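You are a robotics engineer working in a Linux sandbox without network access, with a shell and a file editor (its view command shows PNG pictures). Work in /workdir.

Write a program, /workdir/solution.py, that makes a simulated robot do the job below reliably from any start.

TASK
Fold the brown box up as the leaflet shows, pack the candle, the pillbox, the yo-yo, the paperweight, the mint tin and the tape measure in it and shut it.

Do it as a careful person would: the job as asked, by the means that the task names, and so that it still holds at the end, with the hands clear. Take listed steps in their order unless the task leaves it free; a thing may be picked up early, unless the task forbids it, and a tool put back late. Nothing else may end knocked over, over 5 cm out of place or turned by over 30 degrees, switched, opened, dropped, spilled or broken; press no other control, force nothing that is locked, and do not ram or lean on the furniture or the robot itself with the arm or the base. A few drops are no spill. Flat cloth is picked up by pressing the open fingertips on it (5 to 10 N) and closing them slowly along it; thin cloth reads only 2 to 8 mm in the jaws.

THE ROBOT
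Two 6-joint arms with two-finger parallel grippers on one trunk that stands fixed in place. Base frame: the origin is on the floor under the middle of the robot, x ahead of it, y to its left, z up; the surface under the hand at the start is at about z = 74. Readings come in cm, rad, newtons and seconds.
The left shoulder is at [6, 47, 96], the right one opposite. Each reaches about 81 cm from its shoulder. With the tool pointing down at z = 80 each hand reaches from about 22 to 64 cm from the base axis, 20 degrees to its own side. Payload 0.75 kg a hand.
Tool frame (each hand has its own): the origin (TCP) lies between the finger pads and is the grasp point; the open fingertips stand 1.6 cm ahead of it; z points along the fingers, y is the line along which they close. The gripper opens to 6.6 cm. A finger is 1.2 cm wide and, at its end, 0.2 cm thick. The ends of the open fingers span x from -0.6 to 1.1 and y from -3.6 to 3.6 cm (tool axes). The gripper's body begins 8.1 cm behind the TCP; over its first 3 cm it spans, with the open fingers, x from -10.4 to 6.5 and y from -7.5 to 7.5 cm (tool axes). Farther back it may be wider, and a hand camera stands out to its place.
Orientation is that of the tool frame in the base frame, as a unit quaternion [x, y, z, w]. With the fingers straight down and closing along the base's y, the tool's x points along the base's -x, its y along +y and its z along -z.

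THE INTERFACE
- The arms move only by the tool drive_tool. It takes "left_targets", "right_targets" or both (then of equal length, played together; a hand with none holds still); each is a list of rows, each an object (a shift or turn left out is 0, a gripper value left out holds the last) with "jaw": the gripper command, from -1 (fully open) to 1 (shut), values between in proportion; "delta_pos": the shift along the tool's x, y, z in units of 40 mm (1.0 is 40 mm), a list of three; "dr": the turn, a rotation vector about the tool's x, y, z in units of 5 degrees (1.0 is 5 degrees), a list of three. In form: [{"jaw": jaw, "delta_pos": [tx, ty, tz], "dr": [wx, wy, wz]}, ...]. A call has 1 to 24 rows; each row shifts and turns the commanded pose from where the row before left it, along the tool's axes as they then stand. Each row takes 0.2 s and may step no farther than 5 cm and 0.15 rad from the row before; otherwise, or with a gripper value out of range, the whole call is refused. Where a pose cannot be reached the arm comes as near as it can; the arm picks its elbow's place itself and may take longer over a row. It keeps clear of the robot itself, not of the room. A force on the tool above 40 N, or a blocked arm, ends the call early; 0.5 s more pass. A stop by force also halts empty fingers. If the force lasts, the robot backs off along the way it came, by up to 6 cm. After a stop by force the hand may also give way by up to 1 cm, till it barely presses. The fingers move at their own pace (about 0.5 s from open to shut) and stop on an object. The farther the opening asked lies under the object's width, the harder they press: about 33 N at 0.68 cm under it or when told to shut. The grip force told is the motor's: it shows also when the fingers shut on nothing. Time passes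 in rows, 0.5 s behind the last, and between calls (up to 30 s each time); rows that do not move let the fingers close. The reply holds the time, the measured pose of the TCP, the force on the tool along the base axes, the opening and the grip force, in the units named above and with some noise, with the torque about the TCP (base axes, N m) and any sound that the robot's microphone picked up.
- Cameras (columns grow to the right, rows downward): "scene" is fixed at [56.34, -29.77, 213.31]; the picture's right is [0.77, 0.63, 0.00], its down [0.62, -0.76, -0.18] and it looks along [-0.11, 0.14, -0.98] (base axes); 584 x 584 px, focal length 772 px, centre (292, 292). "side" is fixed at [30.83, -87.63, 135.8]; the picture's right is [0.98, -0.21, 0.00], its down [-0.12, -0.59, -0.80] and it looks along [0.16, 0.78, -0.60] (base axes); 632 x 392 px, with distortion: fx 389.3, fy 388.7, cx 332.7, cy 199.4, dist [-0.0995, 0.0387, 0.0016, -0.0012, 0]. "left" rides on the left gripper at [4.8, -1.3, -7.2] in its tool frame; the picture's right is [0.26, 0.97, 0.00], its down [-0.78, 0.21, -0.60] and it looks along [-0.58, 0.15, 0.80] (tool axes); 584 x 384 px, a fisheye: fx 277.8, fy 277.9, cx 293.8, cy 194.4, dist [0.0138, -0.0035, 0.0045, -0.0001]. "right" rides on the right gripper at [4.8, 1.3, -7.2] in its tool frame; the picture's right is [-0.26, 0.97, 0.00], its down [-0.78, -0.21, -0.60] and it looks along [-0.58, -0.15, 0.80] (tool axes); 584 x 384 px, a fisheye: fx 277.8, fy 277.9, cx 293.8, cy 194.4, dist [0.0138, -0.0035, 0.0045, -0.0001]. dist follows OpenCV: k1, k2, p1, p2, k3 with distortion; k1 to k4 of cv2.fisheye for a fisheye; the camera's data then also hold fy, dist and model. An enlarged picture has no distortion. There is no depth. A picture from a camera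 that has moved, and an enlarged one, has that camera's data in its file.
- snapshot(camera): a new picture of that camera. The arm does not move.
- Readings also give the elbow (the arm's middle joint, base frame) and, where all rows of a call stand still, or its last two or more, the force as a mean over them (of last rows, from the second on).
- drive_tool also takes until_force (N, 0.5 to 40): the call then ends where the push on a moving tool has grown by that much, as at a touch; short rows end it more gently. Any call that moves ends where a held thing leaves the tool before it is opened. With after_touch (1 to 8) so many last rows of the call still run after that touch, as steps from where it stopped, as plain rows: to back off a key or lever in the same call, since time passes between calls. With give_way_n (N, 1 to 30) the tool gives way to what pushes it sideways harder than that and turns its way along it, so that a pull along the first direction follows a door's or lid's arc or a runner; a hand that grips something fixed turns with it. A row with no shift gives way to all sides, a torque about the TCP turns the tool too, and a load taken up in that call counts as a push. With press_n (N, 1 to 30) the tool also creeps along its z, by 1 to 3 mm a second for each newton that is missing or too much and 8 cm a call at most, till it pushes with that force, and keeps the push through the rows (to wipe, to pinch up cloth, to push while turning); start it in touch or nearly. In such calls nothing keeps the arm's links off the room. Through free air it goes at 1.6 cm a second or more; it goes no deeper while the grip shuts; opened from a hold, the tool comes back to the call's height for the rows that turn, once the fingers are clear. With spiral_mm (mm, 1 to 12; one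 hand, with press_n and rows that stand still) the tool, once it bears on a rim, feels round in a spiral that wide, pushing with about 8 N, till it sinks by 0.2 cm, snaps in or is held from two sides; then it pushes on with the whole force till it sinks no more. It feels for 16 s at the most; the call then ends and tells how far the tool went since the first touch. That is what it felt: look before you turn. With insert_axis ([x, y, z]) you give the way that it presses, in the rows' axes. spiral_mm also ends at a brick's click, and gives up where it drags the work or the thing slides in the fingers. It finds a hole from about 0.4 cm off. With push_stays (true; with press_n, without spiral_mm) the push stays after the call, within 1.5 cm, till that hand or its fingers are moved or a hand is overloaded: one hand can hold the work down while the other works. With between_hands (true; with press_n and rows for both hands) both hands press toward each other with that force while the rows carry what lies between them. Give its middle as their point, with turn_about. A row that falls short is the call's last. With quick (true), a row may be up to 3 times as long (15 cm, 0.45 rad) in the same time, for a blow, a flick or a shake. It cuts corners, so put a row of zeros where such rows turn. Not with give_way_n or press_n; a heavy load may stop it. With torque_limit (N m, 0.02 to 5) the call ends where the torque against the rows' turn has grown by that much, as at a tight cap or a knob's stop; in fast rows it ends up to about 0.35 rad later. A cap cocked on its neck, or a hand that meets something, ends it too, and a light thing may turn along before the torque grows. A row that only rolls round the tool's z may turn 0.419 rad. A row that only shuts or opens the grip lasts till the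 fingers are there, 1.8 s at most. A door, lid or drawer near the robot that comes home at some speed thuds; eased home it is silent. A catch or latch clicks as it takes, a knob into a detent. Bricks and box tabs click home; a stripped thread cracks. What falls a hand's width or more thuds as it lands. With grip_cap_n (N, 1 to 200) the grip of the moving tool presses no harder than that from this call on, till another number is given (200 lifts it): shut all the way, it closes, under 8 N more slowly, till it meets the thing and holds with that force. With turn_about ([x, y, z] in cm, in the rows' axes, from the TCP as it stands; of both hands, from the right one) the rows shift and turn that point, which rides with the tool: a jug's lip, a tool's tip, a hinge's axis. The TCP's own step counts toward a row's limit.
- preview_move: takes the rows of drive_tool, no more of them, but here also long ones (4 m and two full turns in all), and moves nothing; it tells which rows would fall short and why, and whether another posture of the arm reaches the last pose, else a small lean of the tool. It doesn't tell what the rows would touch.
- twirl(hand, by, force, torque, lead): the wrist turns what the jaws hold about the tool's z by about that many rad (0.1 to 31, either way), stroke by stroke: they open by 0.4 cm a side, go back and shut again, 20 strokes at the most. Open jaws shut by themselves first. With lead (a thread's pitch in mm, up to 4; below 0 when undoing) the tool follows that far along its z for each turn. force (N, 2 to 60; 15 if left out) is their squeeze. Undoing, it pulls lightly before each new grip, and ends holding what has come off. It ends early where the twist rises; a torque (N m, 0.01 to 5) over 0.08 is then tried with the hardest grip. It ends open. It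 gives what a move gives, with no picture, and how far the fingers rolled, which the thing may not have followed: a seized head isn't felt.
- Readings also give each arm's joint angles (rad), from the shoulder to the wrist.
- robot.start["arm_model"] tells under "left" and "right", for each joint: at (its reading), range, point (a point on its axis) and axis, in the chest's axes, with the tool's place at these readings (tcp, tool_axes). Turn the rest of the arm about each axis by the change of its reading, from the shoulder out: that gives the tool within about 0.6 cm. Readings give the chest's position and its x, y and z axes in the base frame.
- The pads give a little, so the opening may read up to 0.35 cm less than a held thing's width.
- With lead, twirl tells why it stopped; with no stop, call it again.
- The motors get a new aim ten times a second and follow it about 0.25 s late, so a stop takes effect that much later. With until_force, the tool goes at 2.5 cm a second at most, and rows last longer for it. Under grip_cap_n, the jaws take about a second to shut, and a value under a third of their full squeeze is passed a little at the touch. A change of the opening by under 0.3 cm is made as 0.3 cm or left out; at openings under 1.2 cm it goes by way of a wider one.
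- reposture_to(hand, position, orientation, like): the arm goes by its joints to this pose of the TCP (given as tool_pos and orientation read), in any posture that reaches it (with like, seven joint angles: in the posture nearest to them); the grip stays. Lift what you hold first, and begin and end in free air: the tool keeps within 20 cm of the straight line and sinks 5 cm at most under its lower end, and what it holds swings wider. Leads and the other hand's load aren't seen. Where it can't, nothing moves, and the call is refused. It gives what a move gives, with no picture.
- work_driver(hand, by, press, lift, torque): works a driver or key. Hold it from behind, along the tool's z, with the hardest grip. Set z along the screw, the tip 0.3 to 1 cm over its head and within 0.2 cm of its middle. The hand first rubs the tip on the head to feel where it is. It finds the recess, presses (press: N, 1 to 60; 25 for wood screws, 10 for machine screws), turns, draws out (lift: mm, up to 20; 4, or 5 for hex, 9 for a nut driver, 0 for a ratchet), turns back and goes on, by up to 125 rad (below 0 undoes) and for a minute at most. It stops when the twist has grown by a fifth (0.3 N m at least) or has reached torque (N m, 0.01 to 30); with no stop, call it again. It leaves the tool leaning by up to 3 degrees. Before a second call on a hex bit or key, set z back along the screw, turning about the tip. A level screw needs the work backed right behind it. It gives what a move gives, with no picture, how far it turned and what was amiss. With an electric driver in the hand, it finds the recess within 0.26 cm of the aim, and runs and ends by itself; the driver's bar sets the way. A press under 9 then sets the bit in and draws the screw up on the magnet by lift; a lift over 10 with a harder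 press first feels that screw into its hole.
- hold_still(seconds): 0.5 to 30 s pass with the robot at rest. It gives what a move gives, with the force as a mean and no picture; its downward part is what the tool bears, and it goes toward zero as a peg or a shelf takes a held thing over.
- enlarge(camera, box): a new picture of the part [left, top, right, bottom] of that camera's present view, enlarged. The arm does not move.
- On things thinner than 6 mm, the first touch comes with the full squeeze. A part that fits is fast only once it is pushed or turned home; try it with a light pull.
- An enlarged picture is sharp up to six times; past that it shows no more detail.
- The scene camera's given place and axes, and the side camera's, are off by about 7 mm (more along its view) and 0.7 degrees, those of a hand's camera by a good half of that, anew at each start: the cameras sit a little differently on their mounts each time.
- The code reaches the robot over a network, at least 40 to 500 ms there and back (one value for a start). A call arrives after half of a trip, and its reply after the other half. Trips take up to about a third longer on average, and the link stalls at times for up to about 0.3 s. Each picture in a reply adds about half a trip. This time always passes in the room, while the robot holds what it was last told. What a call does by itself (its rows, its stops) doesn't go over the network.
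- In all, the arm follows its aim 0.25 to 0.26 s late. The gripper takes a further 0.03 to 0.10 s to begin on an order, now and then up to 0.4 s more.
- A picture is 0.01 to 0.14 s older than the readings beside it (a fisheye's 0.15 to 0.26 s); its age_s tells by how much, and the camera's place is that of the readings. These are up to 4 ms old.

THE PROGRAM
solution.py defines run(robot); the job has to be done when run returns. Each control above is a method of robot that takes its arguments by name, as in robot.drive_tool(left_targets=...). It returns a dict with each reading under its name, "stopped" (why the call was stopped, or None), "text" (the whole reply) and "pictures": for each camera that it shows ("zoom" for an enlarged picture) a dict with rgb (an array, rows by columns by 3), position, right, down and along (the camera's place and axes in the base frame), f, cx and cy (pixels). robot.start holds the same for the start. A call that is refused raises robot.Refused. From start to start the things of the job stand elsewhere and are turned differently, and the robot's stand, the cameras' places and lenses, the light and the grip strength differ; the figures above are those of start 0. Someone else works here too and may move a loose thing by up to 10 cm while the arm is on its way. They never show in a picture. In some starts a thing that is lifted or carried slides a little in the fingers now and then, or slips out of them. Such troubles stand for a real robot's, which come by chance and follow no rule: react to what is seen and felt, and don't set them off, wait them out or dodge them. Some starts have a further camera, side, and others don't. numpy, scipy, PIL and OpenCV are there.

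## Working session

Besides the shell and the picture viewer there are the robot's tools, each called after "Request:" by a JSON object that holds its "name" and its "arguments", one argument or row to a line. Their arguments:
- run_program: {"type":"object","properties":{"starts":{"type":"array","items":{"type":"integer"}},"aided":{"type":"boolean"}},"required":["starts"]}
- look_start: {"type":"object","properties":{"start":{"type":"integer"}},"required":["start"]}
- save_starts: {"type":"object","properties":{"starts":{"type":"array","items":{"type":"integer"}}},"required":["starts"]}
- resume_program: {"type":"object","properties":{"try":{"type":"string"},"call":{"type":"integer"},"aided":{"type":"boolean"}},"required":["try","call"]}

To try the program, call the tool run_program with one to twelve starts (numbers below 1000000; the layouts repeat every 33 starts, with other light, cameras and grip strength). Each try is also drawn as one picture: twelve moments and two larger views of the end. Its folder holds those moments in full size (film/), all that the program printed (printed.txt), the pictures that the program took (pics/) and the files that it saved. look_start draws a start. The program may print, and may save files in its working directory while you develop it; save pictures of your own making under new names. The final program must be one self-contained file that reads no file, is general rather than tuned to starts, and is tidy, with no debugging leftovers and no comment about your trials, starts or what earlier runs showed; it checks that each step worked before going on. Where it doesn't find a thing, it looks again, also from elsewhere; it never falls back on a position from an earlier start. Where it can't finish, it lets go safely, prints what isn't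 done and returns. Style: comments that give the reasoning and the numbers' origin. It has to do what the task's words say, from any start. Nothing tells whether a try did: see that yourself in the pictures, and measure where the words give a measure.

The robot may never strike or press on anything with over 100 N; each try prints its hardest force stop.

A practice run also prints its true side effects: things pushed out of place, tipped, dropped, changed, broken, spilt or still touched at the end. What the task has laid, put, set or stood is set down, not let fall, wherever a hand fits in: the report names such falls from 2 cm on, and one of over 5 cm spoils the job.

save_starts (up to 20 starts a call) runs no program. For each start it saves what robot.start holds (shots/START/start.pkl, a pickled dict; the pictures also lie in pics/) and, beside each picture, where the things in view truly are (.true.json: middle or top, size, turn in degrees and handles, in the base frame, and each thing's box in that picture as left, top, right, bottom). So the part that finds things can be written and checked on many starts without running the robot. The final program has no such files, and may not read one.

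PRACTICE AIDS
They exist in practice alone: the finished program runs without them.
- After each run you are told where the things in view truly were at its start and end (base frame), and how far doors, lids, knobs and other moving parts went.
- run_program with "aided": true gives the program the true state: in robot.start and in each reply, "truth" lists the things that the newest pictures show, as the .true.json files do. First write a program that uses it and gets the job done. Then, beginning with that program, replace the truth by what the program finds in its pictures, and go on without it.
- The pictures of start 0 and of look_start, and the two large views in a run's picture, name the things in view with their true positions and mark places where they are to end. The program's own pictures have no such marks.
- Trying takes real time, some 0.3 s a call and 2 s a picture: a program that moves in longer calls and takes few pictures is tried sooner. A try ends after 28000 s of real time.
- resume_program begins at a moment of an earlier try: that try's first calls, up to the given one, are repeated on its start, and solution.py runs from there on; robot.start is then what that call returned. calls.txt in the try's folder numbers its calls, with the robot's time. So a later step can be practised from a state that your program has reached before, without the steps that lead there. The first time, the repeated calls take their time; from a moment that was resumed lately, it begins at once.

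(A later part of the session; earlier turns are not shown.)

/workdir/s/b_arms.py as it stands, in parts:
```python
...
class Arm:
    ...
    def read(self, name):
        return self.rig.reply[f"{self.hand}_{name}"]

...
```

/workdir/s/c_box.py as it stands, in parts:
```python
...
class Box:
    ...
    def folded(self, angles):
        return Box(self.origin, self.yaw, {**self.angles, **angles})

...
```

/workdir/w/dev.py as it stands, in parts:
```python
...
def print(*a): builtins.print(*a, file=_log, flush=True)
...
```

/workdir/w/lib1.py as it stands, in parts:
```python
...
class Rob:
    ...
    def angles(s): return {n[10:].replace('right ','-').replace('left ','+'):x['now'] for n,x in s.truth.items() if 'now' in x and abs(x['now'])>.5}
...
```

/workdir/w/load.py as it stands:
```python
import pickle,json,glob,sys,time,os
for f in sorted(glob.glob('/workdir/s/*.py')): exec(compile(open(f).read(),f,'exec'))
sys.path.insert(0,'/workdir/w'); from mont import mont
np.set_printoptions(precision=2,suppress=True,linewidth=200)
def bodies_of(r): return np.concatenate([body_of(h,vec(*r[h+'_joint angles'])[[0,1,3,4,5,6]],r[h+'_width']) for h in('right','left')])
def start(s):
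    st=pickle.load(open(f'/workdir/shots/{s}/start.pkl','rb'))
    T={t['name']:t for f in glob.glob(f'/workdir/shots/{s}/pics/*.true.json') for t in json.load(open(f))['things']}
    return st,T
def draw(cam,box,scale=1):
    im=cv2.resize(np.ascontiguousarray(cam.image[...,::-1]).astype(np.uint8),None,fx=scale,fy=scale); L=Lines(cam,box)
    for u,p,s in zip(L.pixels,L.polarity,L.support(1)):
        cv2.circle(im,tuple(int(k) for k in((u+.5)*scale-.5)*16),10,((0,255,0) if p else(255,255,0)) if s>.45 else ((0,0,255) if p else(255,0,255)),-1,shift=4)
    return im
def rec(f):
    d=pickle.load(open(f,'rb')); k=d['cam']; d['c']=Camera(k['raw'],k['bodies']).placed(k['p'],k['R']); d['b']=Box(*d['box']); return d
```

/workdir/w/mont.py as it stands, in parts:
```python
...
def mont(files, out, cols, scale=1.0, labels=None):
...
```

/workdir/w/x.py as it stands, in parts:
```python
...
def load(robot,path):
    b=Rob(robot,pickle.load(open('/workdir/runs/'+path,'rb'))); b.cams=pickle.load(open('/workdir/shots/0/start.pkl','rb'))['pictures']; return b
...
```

```bash
cd /workdir; cat > w/t6.py <<'E'
exec(open('/workdir/w/load.py').read())
ims=[]
for f in sys.argv[1:]:
    d=rec(f); c=d['c']; print(f,d['n'],{k:round(v) for k,v in d['b'].angles.items() if v})
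    b=d['b'].folded({'front wall':90,'wall top':88,'inner wall':91,'far side':90,'near side':90,'far front ear':90,'near front ear':90})
    ims+= [c.image[...,::-1].astype(np.uint8).copy(), draw(c,b)]
mont(ims,'w/m.png',2,1.2)
E
python3 w/t6.py runs/055_start0/d042_look.pkl runs/055_start0/d044_look.pkl
```

```text
runs/055_start0/d042_look.pkl 445 {'front wall': 90, 'wall top': 36, 'far side': 88, 'far front ear': 80, 'far back ear': 59, 'near side': 78, 'near front ear': 71, 'near back ear': 68}
runs/055_start0/d044_look.pkl 455 {'front wall': 89, 'wall top': 36, 'far side': 88, 'far front ear': 81, 'far back ear': 58, 'near side': 88, 'near front ear': 78, 'near back ear': 66}
```

View /workdir/w/m.png

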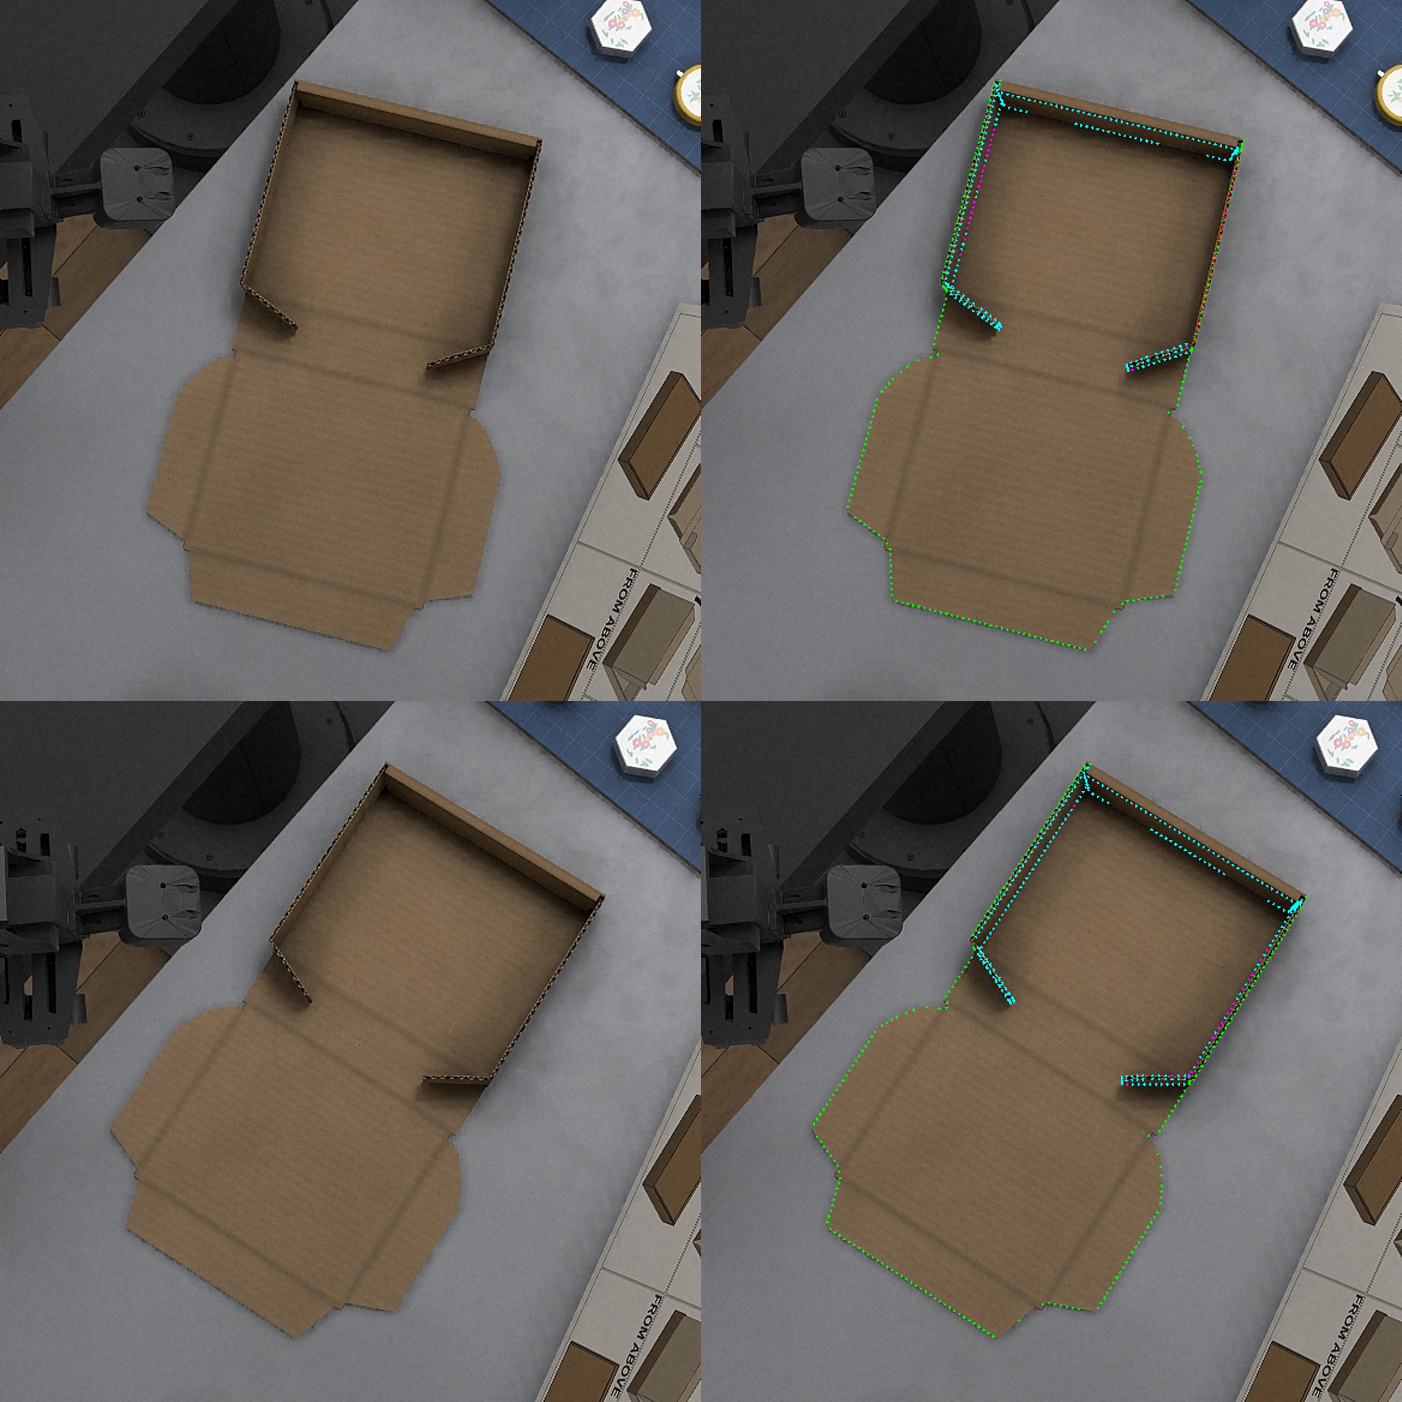

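```bash
cd /workdir; awk '$1>=357 && $1<=445' runs/055_start0/trace.txt | sed 's/ way.*//' | cut -c1-130; python3 - <<'E'
exec(open('/workdir/w/load.py').read())
for f in ['d040_look','d042_look']:
    d=rec('runs/055_start0/'+f+'.pkl'); print(d['n'],{k[10:]:v.get('now') for k,v in d['truth'].items() if k in d['newest'] and 'now' in v})
E
```

```text
357 598 r 17 Q [-10.88  -4.     8.79] e [-0.57 -0.55 -1.35] F [-0.  2.  5.] p0 w3.5/3.48 f0.2
359 600 r 3  [-10.88  -4.     1.79] e [-0.77 -0.53 -1.21] F [1. 1. 4.] p0 w3.5/3.48 f0.0
360 601 r 1  [-10.88  -4.     1.79] e [0.29 0.12 0.1 ] F [-1.  0. -8.] p0 w3.5/3.48 f0.1
361 601 r 1  [-10.88  -4.     1.79] e [-0.43 -0.4  -0.15] F [ 5.  7. -8.] p0 w3.5/3.48 f0.1
362 603 r 2  [-10.88  -4.     1.79] e [-0.45 -0.39  0.05] F [2. 2. 0.] p0 w0.0/0.18 f32.9
363 603 r 1  [-10.15  -4.     1.95] e [ 0.29 -0.2  -0.15] F [-8. -8. 11.] p0 w0.0/0.18 f32.7
364 604 r 1  [-10.15  -4.     1.95] e [-0.03 -0.01 -0.1 ] F [ 8.  7. -5.] p0 w0.0/0.18 f32.8
365 605 r 1  [-10.15  -4.     1.95] e [-0.04  0.09 -0.18] F [ 3.  1. 18.] p4 w0.0/0.18 f33.1
366 609 l 18 Q [-2.   17.73 10.42] e [ 0.08  0.23 -0.32] F [ 1. -3.  5.] p0 w4.0/4.0 f0.1
367 610 l 2  [-2.   17.73  6.42] e [ 0.16  0.36 -0.08] F [0. 0. 9.] p0 w4.0/3.92 f0.1
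368 611 l 1  [-2.   17.73  6.42] e [ 0.2  -0.17  0.04] F [-8. 16.  6.] p0 w4.0/3.92 f0.0
369 612 l 1  [-2.   17.73  6.42] e [ 0.17 -0.15  0.05] F [  8. -12.  -2.] p0 w4.0/3.96 f0.0
370 616 l 15  [-2.   10.15  7.55] e [-0.06 -0.03  0.15] F [-10.  21.   1.] p2 w4.0/3.96 f0.0
371 618 l 6  [-2.    7.95  6.25] e [-0.08  0.11 -0.03] F [-12.  26.   4.] p3 w4.8/4.77 f0.2
372 620 l 9  [-2.    7.45  2.35] e [-0.09  0.06  0.46] F [-10.  24.  10.] p3 w3.4/3.55 f5.0
373 621 r 2  [-10.15  -4.     1.95] e [-0.02  0.11 -0.18] F [-3. -4. 12.] p0 w0.0/0.18 f32.9
374 622 r 2  [-10.15  -4.     1.95] e [-0.41 -0.02 -0.66] F [1. 1. 4.] p0 w4.0/4.0 f0.1
375 624 l 8  [-2.    8.34  0.15] e [-0.19 -0.98  1.57] F [ 2. -2.  0.] p3 w0.3/2.63 f2.8
376 625 l 6  [-2.    8.34  0.15] e [-0.24 -0.73  0.9 ] F [ 10. -19.   8.] p3 w0.3/1.52 f25.5
377 626 l 2  [-2.    8.34  0.15] e [-0.25 -0.47  0.87] F [ 1. -0.  5.] p0 w0.3/0.96 f15.2
378 628 l 2  [-2.    8.34  0.15] e [-0.26 -0.45  0.86] F [ 4. -8.  7.] p0 w0.0/0.81 f30.2
379 629 l 2  [-2.    8.34  0.15] e [-0.28 -0.33  0.72] F [ 2. -5.  3.] p0 w3.5/3.51 f0.1
380 631 l 10 Q [-2.    8.34  7.95] e [-0.32 -0.05  0.07] F [ 1. -4.  4.] p0 w3.5/3.51 f0.1
381 632 l 2  [-2.    8.34  7.95] e [-0.33 -0.   -0.17] F [-4.  6.  2.] p0 w0.0/0.0 f24.0
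382 633 l 1  [-2.    8.34  6.15] e [-0.3  -0.1   0.09] F [ 1. -4.  4.] p0 w0.0/0.0 f24.3
383 634 l 1  [-2.    8.34  6.15] e [-0.23  0.05  0.08] F [-10.  21.   0.] p0 w0.0/0.0 f24.4
384 635 l 1  [-2.    8.34  6.15] e [0.09 0.04 0.07] F [-7. 14.  2.] p0 w0.0/0.0 f24.3
385 636 l 3  [-2.    8.34  4.95] e [ 0.14  0.08 -0.24] F [ 0. -1.  4.] p0 w0.0/0.0 f24.7
386 637 l 2  [-2.    8.34  4.95] e [ 0.14  0.07 -0.26] F [  5. -10.  11.] p4 w0.0/0.0 f24.3
387 638 l 2  [-2.    8.34  4.95] e [ 0.15  0.08 -0.27] F [-3.  6. 12.] p10 w0.0/0.0 f24.2
388 639 l 2  [-2.    8.34  4.95] e [ 0.15  0.08 -0.26] F [  6. -12.  17.] p16 w0.0/0.0 f24.0
389 640 l 2  [-2.    8.34  4.95] e [ 0.15  0.08 -0.26] F [ 1. -1. 12.] p10 w0.0/0.0 f23.8
390 641 l 2  [-2.    8.34  4.95] e [ 0.16  0.07 -0.26] F [-6. 13. 19.] p21 w0.0/0.0 f24.3
391 642 l 2  [-2.    8.34  4.95] e [ 0.16  0.08 -0.26] F [-1.  1. 21.] p25 w0.0/0.0 f24.8
392 643 l 2  [-2.    8.34  4.95] e [ 0.16  0.07 -0.26] F [  7. -14.  25.] p28 w0.0/0.0 f24.3
393 644 l 2  [-2.    8.34  4.95] e [ 0.16  0.08 -0.26] F [-5. 11. 16.] p16 w0.0/0.0 f24.2
394 645 l 2  [-2.    8.34  4.95] e [ 0.17  0.07 -0.26] F [-4. 10. 24.] p28 w0.0/0.0 f24.6
395 646 l 2  [-2.    8.34  4.95] e [ 0.17  0.07 -0.27] F [  8. -15.  30.] p33 w0.0/0.0 f24.2
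396 650 r 16 Q [-22.3  -11.16  20.  ] e [-1.   -0.27 -0.27] F [6. 6. 1.] p0 w6.6/6.59 f0.0
397 651 l 2  [-2.    8.34  4.95] e [ 0.14  0.08 -0.26] F [-6. 13.  3.] p0 w0.0/0.0 f23.9
398 656 l 20 Q [ 5.54 22.75 19.65] e [0.16 0.14 0.19] F [  9. -12.   1.] p0 w6.6/6.59 f0.1
399 658 l 11 Q [ 6.5  35.34 20.  ] e [ 0.    0.24 -0.01] F [ 8. -8.  2.] p0 w6.6/6.59 f0.1
401 664 r 14 Q [-10.6   -4.     8.89] e [-0.89  0.08 -1.35] F [2. 1. 4.] p0 w3.5/3.48 f0.1
403 665 r 3  [-10.6   -4.     1.89] e [-1.15  0.01 -1.24] F [2. 1. 4.] p0 w3.5/3.48 f0.1
404 666 r 1  [-10.6   -4.     1.89] e [ 0.18 -0.1   0.08] F [ 1.  0. -7.] p0 w3.5/3.48 f0.0
405 667 r 1  [-10.6   -4.     1.89] e [-0.28  0.1  -0.18] F [ 7.  8. -7.] p0 w3.5/3.48 f0.0
406 668 r 2  [-10.6   -4.     1.89] e [-0.32  0.18 -0.19] F [ 6.  7. -0.] p0 w0.0/0.18 f32.7
407 669 r 1  [-10.15  -4.     1.95] e [ 0.05  0.24 -0.26] F [-8. -7.  9.] p0 w0.0/0.18 f33.3
408 670 r 1  [-10.15  -4.     1.95] e [-0.13  0.04 -0.19] F [ 6.  7. -0.] p0 w0.0/0.18 f33.3
409 670 r 1  [-10.15  -4.     1.95] e [-0.02 -0.26 -0.11] F [ 7.  8. -1.] p0 w0.0/0.18 f33.4
410 671 r 1  [-10.15  -4.     1.95] e [-0.11 -0.31 -0.27] F [-5. -4. 15.] p4 w0.0/0.18 f32.9
411 676 l 20 Q [ 1.07 12.95 15.9 ] e [-0.52  0.19  0.09] F [-10.  17.  -2.] p0 w4.0/4.0 f0.0
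412 678 l 8 Q [-2.    9.34 11.45] e [-0.51  0.21 -0.17] F [ 1. -4.  4.] p0 w4.0/4.0 f0.1
413 679 l 2  [-2.    9.34  7.45] e [-0.48  0.04 -0.16] F [ 2. -4.  4.] p0 w4.0/4.0 f0.1
414 680 l 1  [-2.    9.34  7.45] e [ 0.1   0.09 -0.16] F [-4. 11. -0.] p0 w4.0/4.0 f0.1
415 680 l 1  [-2.    9.34  7.45] e [-0.23  0.07 -0.02] F [-8. 18. -0.] p0 w4.0/4.0 f0.1
416 684 l 17  [-2.   10.15  7.55] e [-0.03 -0.21  0.46] F [-9. 20.  1.] p2 w4.0/4.0 f0.1
417 686 l 6  [-2.    7.95  6.25] e [-0.38  0.    0.03] F [-10.  22.   0.] p3 w4.8/4.77 f0.1
418 689 l 9  [-2.    7.45  2.35] e [-0.35  0.11 -0.03] F [-10.  23.   2.] p3 w3.4/3.37 f0.0
419 690 r 2  [-10.15  -4.     1.95] e [-0.09 -0.3  -0.27] F [ 2.  4. 14.] p0 w0.0/0.18 f33.0
420 691 r 2  [-10.15  -4.     1.95] e [-0.28 -0.44 -0.63] F [1. 2. 4.] p0 w4.0/4.0 f0.0
421 693 l 8  [-2.    8.34  0.15] e [-0.42 -0.36  0.2 ] F [  8. -17.   5.] p3 w0.3/0.81 f24.3
422 694 l 2  [-2.    8.34  0.15] e [-0.42 -0.3   0.2 ] F [ 10. -21.   3.] p0 w0.3/0.81 f24.0
423 695 l 2  [-2.    8.34  0.15] e [-0.43 -0.28  0.21] F [ 10. -20.   3.] p0 w0.0/0.81 f24.6
424 697 l 2  [-2.    8.34  0.15] e [-0.42 -0.15  0.19] F [ 2. -6.  4.] p0 w3.5/3.51 f0.1
425 699 l 11 Q [-2.    8.34  7.95] e [-0.45  0.12 -0.47] F [ 1. -5.  4.] p0 w3.5/3.51 f0.0
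426 701 l 2  [-2.    8.34  7.95] e [-0.45  0.17 -0.66] F [-5. 10.  2.] p0 w0.0/0.0 f24.1
427 701 l 1  [-2.    8.34  6.15] e [-0.43  0.1  -0.35] F [ 2. -3.  4.] p0 w0.0/0.0 f23.6
428 702 l 1  [-2.    8.34  6.15] e [0.18 0.02 0.13] F [ 0. -2. -7.] p0 w0.0/0.0 f23.7
429 703 l 1  [-2.    8.34  6.15] e [-0.25 -0.06  0.03] F [ 10. -20.  -3.] p0 w0.0/0.0 f23.5
430 704 l 3  [-2.    8.34  4.95] e [-0.22  0.23 -0.43] F [ 3. -5.  3.] p0 w0.0/0.0 f23.2
431 706 l 2  [-2.    8.34  4.95] e [-0.22  0.53 -1.17] F [-8. 16.  2.] p4 w0.0/0.0 f23.8
432 706 l 2  [-2.    8.34  4.95] e [-0.24  0.97 -2.22] F [-3.  9.  3.] p16 w0.0/0.0 f24.0
433 708 l 2  [-2.    8.34  4.95] e [-0.26  1.53 -3.43] F [-3.  6.  3.] p27 w0.0/0.0 f23.7
434 708 l 2  [-2.    8.34  4.95] e [-0.27  2.07 -4.35] F [ 2. -4.  4.] p39 w0.0/0.0 f24.1
435 710 l 2  [-2.    8.34  4.95] e [-0.25  2.28 -4.89] F [-2.  5.  8.] p51 w0.0/0.0 f24.1
436 710 l 2  [-2.    8.34  4.95] e [-0.25  1.57 -3.8 ] F [-0. -1. -7.] p10 w0.0/0.0 f23.6
437 712 l 2  [-2.    8.34  4.95] e [-0.24  1.49 -3.7 ] F [ 4. -8. -2.] p22 w0.0/0.0 f23.3
438 712 l 2  [-2.    8.34  4.95] e [-0.25  1.69 -3.92] F [-2.  4.  3.] p33 w0.0/0.0 f23.5
439 714 l 2  [-2.    8.34  4.95] e [-0.27  2.19 -4.9 ] F [-1.  1.  7.] p45 w0.0/0.0 f23.7
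440 714 l 2  [-2.    8.34  4.95] e [-0.25  2.2  -4.9 ] F [ 2. -4. 13.] p57 w0.0/0.0 f23.1
441 718 r 16 Q [-22.29 -10.72  20.  ] e [-0.87 -0.81 -0.1 ] F [ 4.  6. -0.] p0 w6.6/6.59 f0.1
442 720 l 3  [-2.    8.34  4.95] e [-0.28  0.94 -2.68] F [ 1. -1. -6.] p0 w0.0/0.0 f23.7
443 724 l 20 Q [ 5.49 22.05 20.03] e [0.21 0.21 0.17] F [  9. -14.   1.] p0 w6.6/6.59 f0.0
444 727 l 12 Q [ 6.52 35.77 20.  ] e [0.15 0.26 0.02] F [ 7. -8.  1.] p0 w6.6/6.59 f0.0
400 {'right front ear': 89.6, 'wall top': 79.7, 'right side': 88.6, 'right back ear': 66.6, 'back wall': -0.1, 'lid': 0.0, 'right lid wing': 1.0}
445 {'right front ear': 89.6, 'wall top': 81.1, 'right side': 89.6, 'right back ear': 66.5, 'back wall': 0.0, 'lid': -0.0, 'right lid wing': 1.0}
```

```bash
cd /workdir; awk '$1>=141 && $1<=200' runs/055_start0/trace.txt | cut -c1-170
```

```text
142 227 r 20 Q [-11.38   0.     9.  ] e [ 0.49  0.39 -0.15] F [-4. -8.  2.] p0 w6.6/6.4 f0.0 way [ 1  1 -1 -1 -1 -1] b [ -6 -12 -11   1   7  20]
143 228 r 2 Q [-11.38   0.     7.3 ] e [-0.22 -0.59 -0.73] F [2. 1. 4.] p0 w6.6/6.4 f0.1 way [ 1  1  1 -1 -1 -1] b [ -6 -12 -11   1   7  20]
145 230 r 3  [-11.38   0.     0.8 ] e [-0.27 -0.66 -0.41] F [-0.  0. 11.] p0 w6.6/6.36 f0.1 way [ 1  1  1 -1 -1 -1] b [ -6 -12 -11   1   7  20]
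146 230 r 1  [-11.38   0.     0.8 ] e [ 0.07 -0.13 -0.27] F [-5. -9.  3.] p0 w6.6/6.4 f0.0 way [-1  1 -1  1  1  1] b [ -6 -12 -11   1   8  20]
147 231 r 1  [-11.38   0.     0.8 ] e [-0.05 -0.54 -0.14] F [ 5.  9. -7.] p0 w6.6/6.4 f0.0 way [ 1 -1  1 -1  1  1] b [ -6 -12 -11   1   8  20]
148 232 r 1  [-11.38   0.     0.3 ] e [ 0.01 -0.39  0.07] F [-4. -4. 22.] p5 w6.6/6.51 f0.1 way [ 1  1  1 -1 -1  1] b [ -6 -12 -11   1   8  20]
149 233 r 2  [-11.38   0.     0.3 ] e [ 0.02 -0.38  0.07] F [-1. -1. 24.] p8 w6.6/6.51 f0.1 way [ 1  1  1 -1 -1  1] b [ -6 -12 -11   1   8  20]
150 234 r 3  [-11.02   0.     0.3 ] e [ 0.28 -0.08  0.09] F [-8. -7. 12.] p8 w5.1/5.55 f6.5 way [-1  1 -1 -1  1 -1] b [ -6 -12 -11   1   8  20]
151 236 r 6  [-10.58   0.     1.21] e [0.06 0.15 0.03] F [-8. -9.  9.] p8 w4.5/4.51 f1.9 way [-1  1 -1  1  1 -1] b [ -6 -12 -11   1   8  20]
152 238 r 6  [-9.81 -0.    1.74] e [-0.1   0.49  0.09] F [-9. -8. 10.] p8 w3.6/3.44 f6.2 way [-1  1 -1  1  1 -1] b [ -6 -12 -11   1   8  20]
153 240 r 6  [-9.02  0.    1.46] e [-0.36  0.65  0.65] F [-13. -10.  19.] p8 w2.5/3.4 f8.6 way [-1  1 -1  0  1 -1] b [ -6 -12 -11   1   8  20]
154 241 r 2  [-9.02  0.    1.46] e [-0.35  0.64  0.67] F [-8. -3. 11.] p0 w2.5/3.37 f7.5 way [-1  1 -1  0  1 -1] b [ -6 -12 -11   1   8  20]
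155 243 r 8  [-11.26  -0.     1.39] e [ 0.09 -0.34  0.1 ] F [ 7.  9. -5.] p0 w6.6/6.59 f0.1 way [ 1 -1  1 -1 -1  1] b [ -6 -12 -11   1   8  20]
156 248 r 20 Q [-17.18 -17.42  20.  ] e [-0.32 -0.9  -0.31] F [6. 6. 0.] p0 w6.6/6.59 f0.1 way [-1 -1  1 -1  1  1] b [ -6 -12 -11   1   8  20]
157 249 r 1 Q [-17.18 -17.42  20.  ] e [-0.34 -0.94 -0.32] F [ 5.  5. -1.] p0 w6.6/6.59 f0.1 way [-1 -1  1 -1  1  1] b [ -6 -12 -11   1   8  20]
159 253 r 16 Q [-10.83  -0.02   7.72] e [-0.57 -0.24 -0.8 ] F [0. 1. 4.] p0 w6.6/6.59 f0.1 way [ 1  1  1  1 -1 -1] b [ -6 -12 -11   1   8  20]
161 255 r 3  [-10.83  -0.11   1.21] e [-0.53 -0.34 -0.32] F [-2. -1. 10.] p0 w6.6/6.55 f0.1 way [ 0  1  1  1 -1 -1] b [ -6 -12 -11   1   8  20]
162 255 r 1  [-10.83  -0.11   1.21] e [-0.11 -0.17 -0.3 ] F [-7. -7.  4.] p0 w6.6/6.59 f0.1 way [ 0  1 -1 -1  1  1] b [ -6 -12 -11   1  11  20]
163 256 r 1  [-10.83  -0.11   1.21] e [-0.06 -0.31 -0.17] F [ 6.  9. -8.] p0 w6.6/6.59 f0.1 way [ 0 -1  1 -1 -1  1] b [ -6 -12 -11   1  11  20]
164 257 r 1  [-10.83  -0.02   0.72] e [0.36 0.45 0.13] F [-5. -8. 14.] p5 w6.6/6.55 f0.1 way [ 1  1 -1  1 -1 -1] b [ -6 -12 -11   1  11  20]
165 258 r 2  [-10.83  -0.02   0.72] e [0.42 0.52 0.12] F [-6. -9. 16.] p8 w6.6/6.55 f0.0 way [ 1  1 -1  1 -1 -1] b [ -6 -12 -11   1  11  20]
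166 259 r 2  [-10.83  -0.02   0.72] e [0.42 0.52 0.12] F [-7. -9. 19.] p14 w6.6/6.51 f0.2 way [ 1  1 -1  1 -1 -1] b [ -6 -12 -11   1  11  20]
167 260 r 2  [-10.83  -0.02   0.72] e [0.44 0.55 0.11] F [-1. -3. 23.] p16 w6.6/6.51 f0.2 way [ 1  1 -1  1 -1 -1] b [ -6 -12 -11   1  11  20]
168 262 r 3  [-10.58  -0.02   0.69] e [0.4  0.51 0.13] F [-4. -3. 15.] p16 w5.3/5.7 f6.3 way [-1  1 -1  1  1 -1] b [ -6 -12 -11   1  11  20]
169 263 r 6  [-9.96 -0.03  1.45] e [0.26 0.51 0.04] F [-6. -4. 16.] p16 w4.4/4.55 f4.3 way [-1  1 -1  1  1 -1] b [ -6 -12 -11   1  11  20]
170 266 r 6  [-9.09 -0.03  1.74] e [0.02 0.62 0.08] F [-9. -6. 17.] p16 w3.7/3.55 f0.1 way [-1  1 -1  1  1  1] b [ -6 -12 -11   1  11  20]
171 268 r 6  [-8.26 -0.03  1.3 ] e [-0.21  0.6   0.02] F [-13.  -8.  20.] p16 w1.8/1.7 f0.1 way [-1  1 -1  0  1  1] b [ -6 -12 -11   1  11  20]
172 270 r 5  [-7.94 -0.03  0.95] e [-0.24  0.6   0.07] F [-6. -2. 21.] p16 w0.9/0.93 f2.5 way [-1  1 -1 -1  1  1] b [ -6 -12 -11   1  11  20]
173 271 r 2  [-7.94 -0.03  0.95] e [-0.08  0.36  0.1 ] F [-11.  -6.   7.] p0 w0.9/1.04 f5.4 way [-1  1 -1 -1  1  1] b [ -6 -12 -11   1  11  20]
174 273 r 8  [-10.73  -0.06   1.49] e [-0.13 -0.25  0.05] F [ 9.  8. -7.] p0 w6.6/6.59 f0.0 way [ 1 -1  1 -1 -1  1] b [ -6 -12 -11   1  11  20]
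175 277 r 19 Q [-19.39 -17.99  20.  ] e [-0.48 -0.75 -0.24] F [ 6.  7. -1.] p0 w6.6/6.59 f0.0 way [ 1 -1  1 -1  1  1] b [ -6 -12 -11   1  11  20]
177 283 r 20 Q [-9.35 -0.07  8.67] e [ 0.36  0.23 -0.32] F [1. 0. 4.] p0 w6.6/6.59 f0.0 way [-1  1  0  1 -1 -1] b [ -6 -12 -11   1  11  20]
179 284 r 3  [-9.36 -0.21  2.15] e [-0.15 -0.18 -0.25] F [ 0. -3. 11.] p0 w6.6/6.51 f0.2 way [-1  1  1  1 -1 -1] b [ -6 -12 -11   1  11  20]
180 285 r 1  [-9.36 -0.21  2.15] e [-0.   -0.06 -0.23] F [-8. -7.  6.] p0 w6.6/6.59 f0.2 way [ 1  1 -1 -1  1  1] b [ -6 -12 -11   1  11  20]
181 286 r 1  [-9.36 -0.21  2.15] e [-0.12 -0.19 -0.25] F [10.  7. -8.] p0 w6.6/6.59 f0.0 way [ 1 -1  1 -1 -1  1] b [ -6 -12 -11   4  11  20]
182 286 r 1  [-9.35 -0.07  1.67] e [0.42 0.59 0.16] F [-8. -8. 13.] p5 w6.6/6.51 f0.0 way [ 1  1 -1  1 -1 -1] b [ -6 -12 -11   4  11  20]
183 288 r 2  [-9.35 -0.07  1.67] e [0.53 0.72 0.13] F [ -9. -10.  15.] p8 w6.6/6.47 f0.0 way [ 1  1 -1  1 -1 -1] b [ -6 -12 -11   4  11  20]
184 288 r 2  [-9.35 -0.07  1.67] e [0.57 0.76 0.12] F [-8. -8. 18.] p14 w6.6/6.47 f0.1 way [ 1  1 -1  1 -1 -1] b [ -6 -12 -11   4  11  20]
185 290 r 2  [-9.35 -0.07  1.67] e [0.59 0.75 0.1 ] F [-3. -5. 22.] p18 w6.6/6.44 f0.1 way [ 1  1 -1  1 -1 -1] b [ -6 -12 -11   4  11  20]
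186 291 r 3  [-9.09 -0.07  1.57] e [0.66 0.58 0.03] F [ 0.  2. 12.] p18 w5.2/5.25 f0.1 way [-1  1 -1  0  1 -1] b [ -6 -12 -11   4  11  20]
187 293 r 6  [-8.13 -0.07  1.69] e [0.4  0.58 0.08] F [-6. -5. 18.] p18 w4.1/3.89 f0.1 way [-1  1 -1  1  1  1] b [ -6 -12 -11   4  11  20]
188 295 r 6  [-7.42 -0.07  1.37] e [0.19 0.59 0.12] F [-10.  -7.  19.] p18 w2.5/2.52 f0.1 way [-1  1 -1  0  1  1] b [ -6 -12 -11   4  11  20]
189 296 r 4  [-7.05 -0.07  1.11] e [-0.2   0.59  0.33] F [-13.  -8.  25.] p18 w1.6/1.85 f8.6 way [-1  1 -1 -1  1  1] b [ -6 -12 -11   4  11  20]
190 297 r 2  [-7.05 -0.07  1.11] e [-0.21  0.6   0.42] F [-11.  -4.  11.] p0 w1.6/1.7 f4.0 way [-1  1 -1 -1  1  1] b [ -6 -12 -11   4  11  20]
191 299 r 8  [-9.44 -0.13  1.56] e [-0.13 -0.21  0.  ] F [ 9.  7. -8.] p0 w6.6/6.59 f0.1 way [ 1 -1  1 -1 -1 -1] b [ -6 -12 -11   4  11  20]
192 304 r 20 Q [-21.45 -18.32  20.  ] e [-0.46 -0.57 -0.32] F [6. 6. 0.] p0 w6.6/6.59 f0.0 way [ 1 -1  1 -1  1  1] b [ -6 -12 -11   4  11  20]
193 305 r 1 Q [-21.45 -18.32  20.  ] e [-0.53 -0.68 -0.34] F [ 7.  6. -0.] p0 w6.6/6.59 f0.0 way [ 1 -1  1 -1  1  1] b [ -6 -12 -11   4  11  20]
195 310 r 19 Q [-11.07   8.69   7.85] e [-0.41 -0.46 -1.17] F [1. 2. 4.] p0 w6.6/6.59 f0.2 way [ 1  1  1 -1 -1  1] b [ -6 -12 -11   4  11  20]
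197 311 r 3  [-11.07   8.69   1.45] e [-0.49 -0.7   1.69] F [ 1.  2. -5.] p0 w6.6/6.59 f0.0 way [ 1  1  1 -1 -1  1] b [ -6 -12 -11   4  11  20]
198 312 r 2  [-11.57   7.99   3.14] e [-0.29 -0.36 -0.42] F [1. 2. 4.] p0 w6.6/6.59 f0.0 way [ 1  1  1 -1 -1  1] b [ -6 -12 -11   4  11  20]
199 314 r 5  [-12.33   7.07  12.89] e [-0.32  0.64  1.42] F [ 1.  1. -7.] p0 w6.6/6.59 f0.2 way [ 1 -1 -1  1  1 -1] b [ -6 -12 -11   4  11  20]
200 317 r 11 Q [-17.1  -12.81  20.  ] e [-0.77 -0.29  0.16] F [ 7.  8. -1.] p0 w6.6/6.59 f0.1 way [-1 -1  1  1  1 -1] b [ -6 -12 -11   4  11  20]
```

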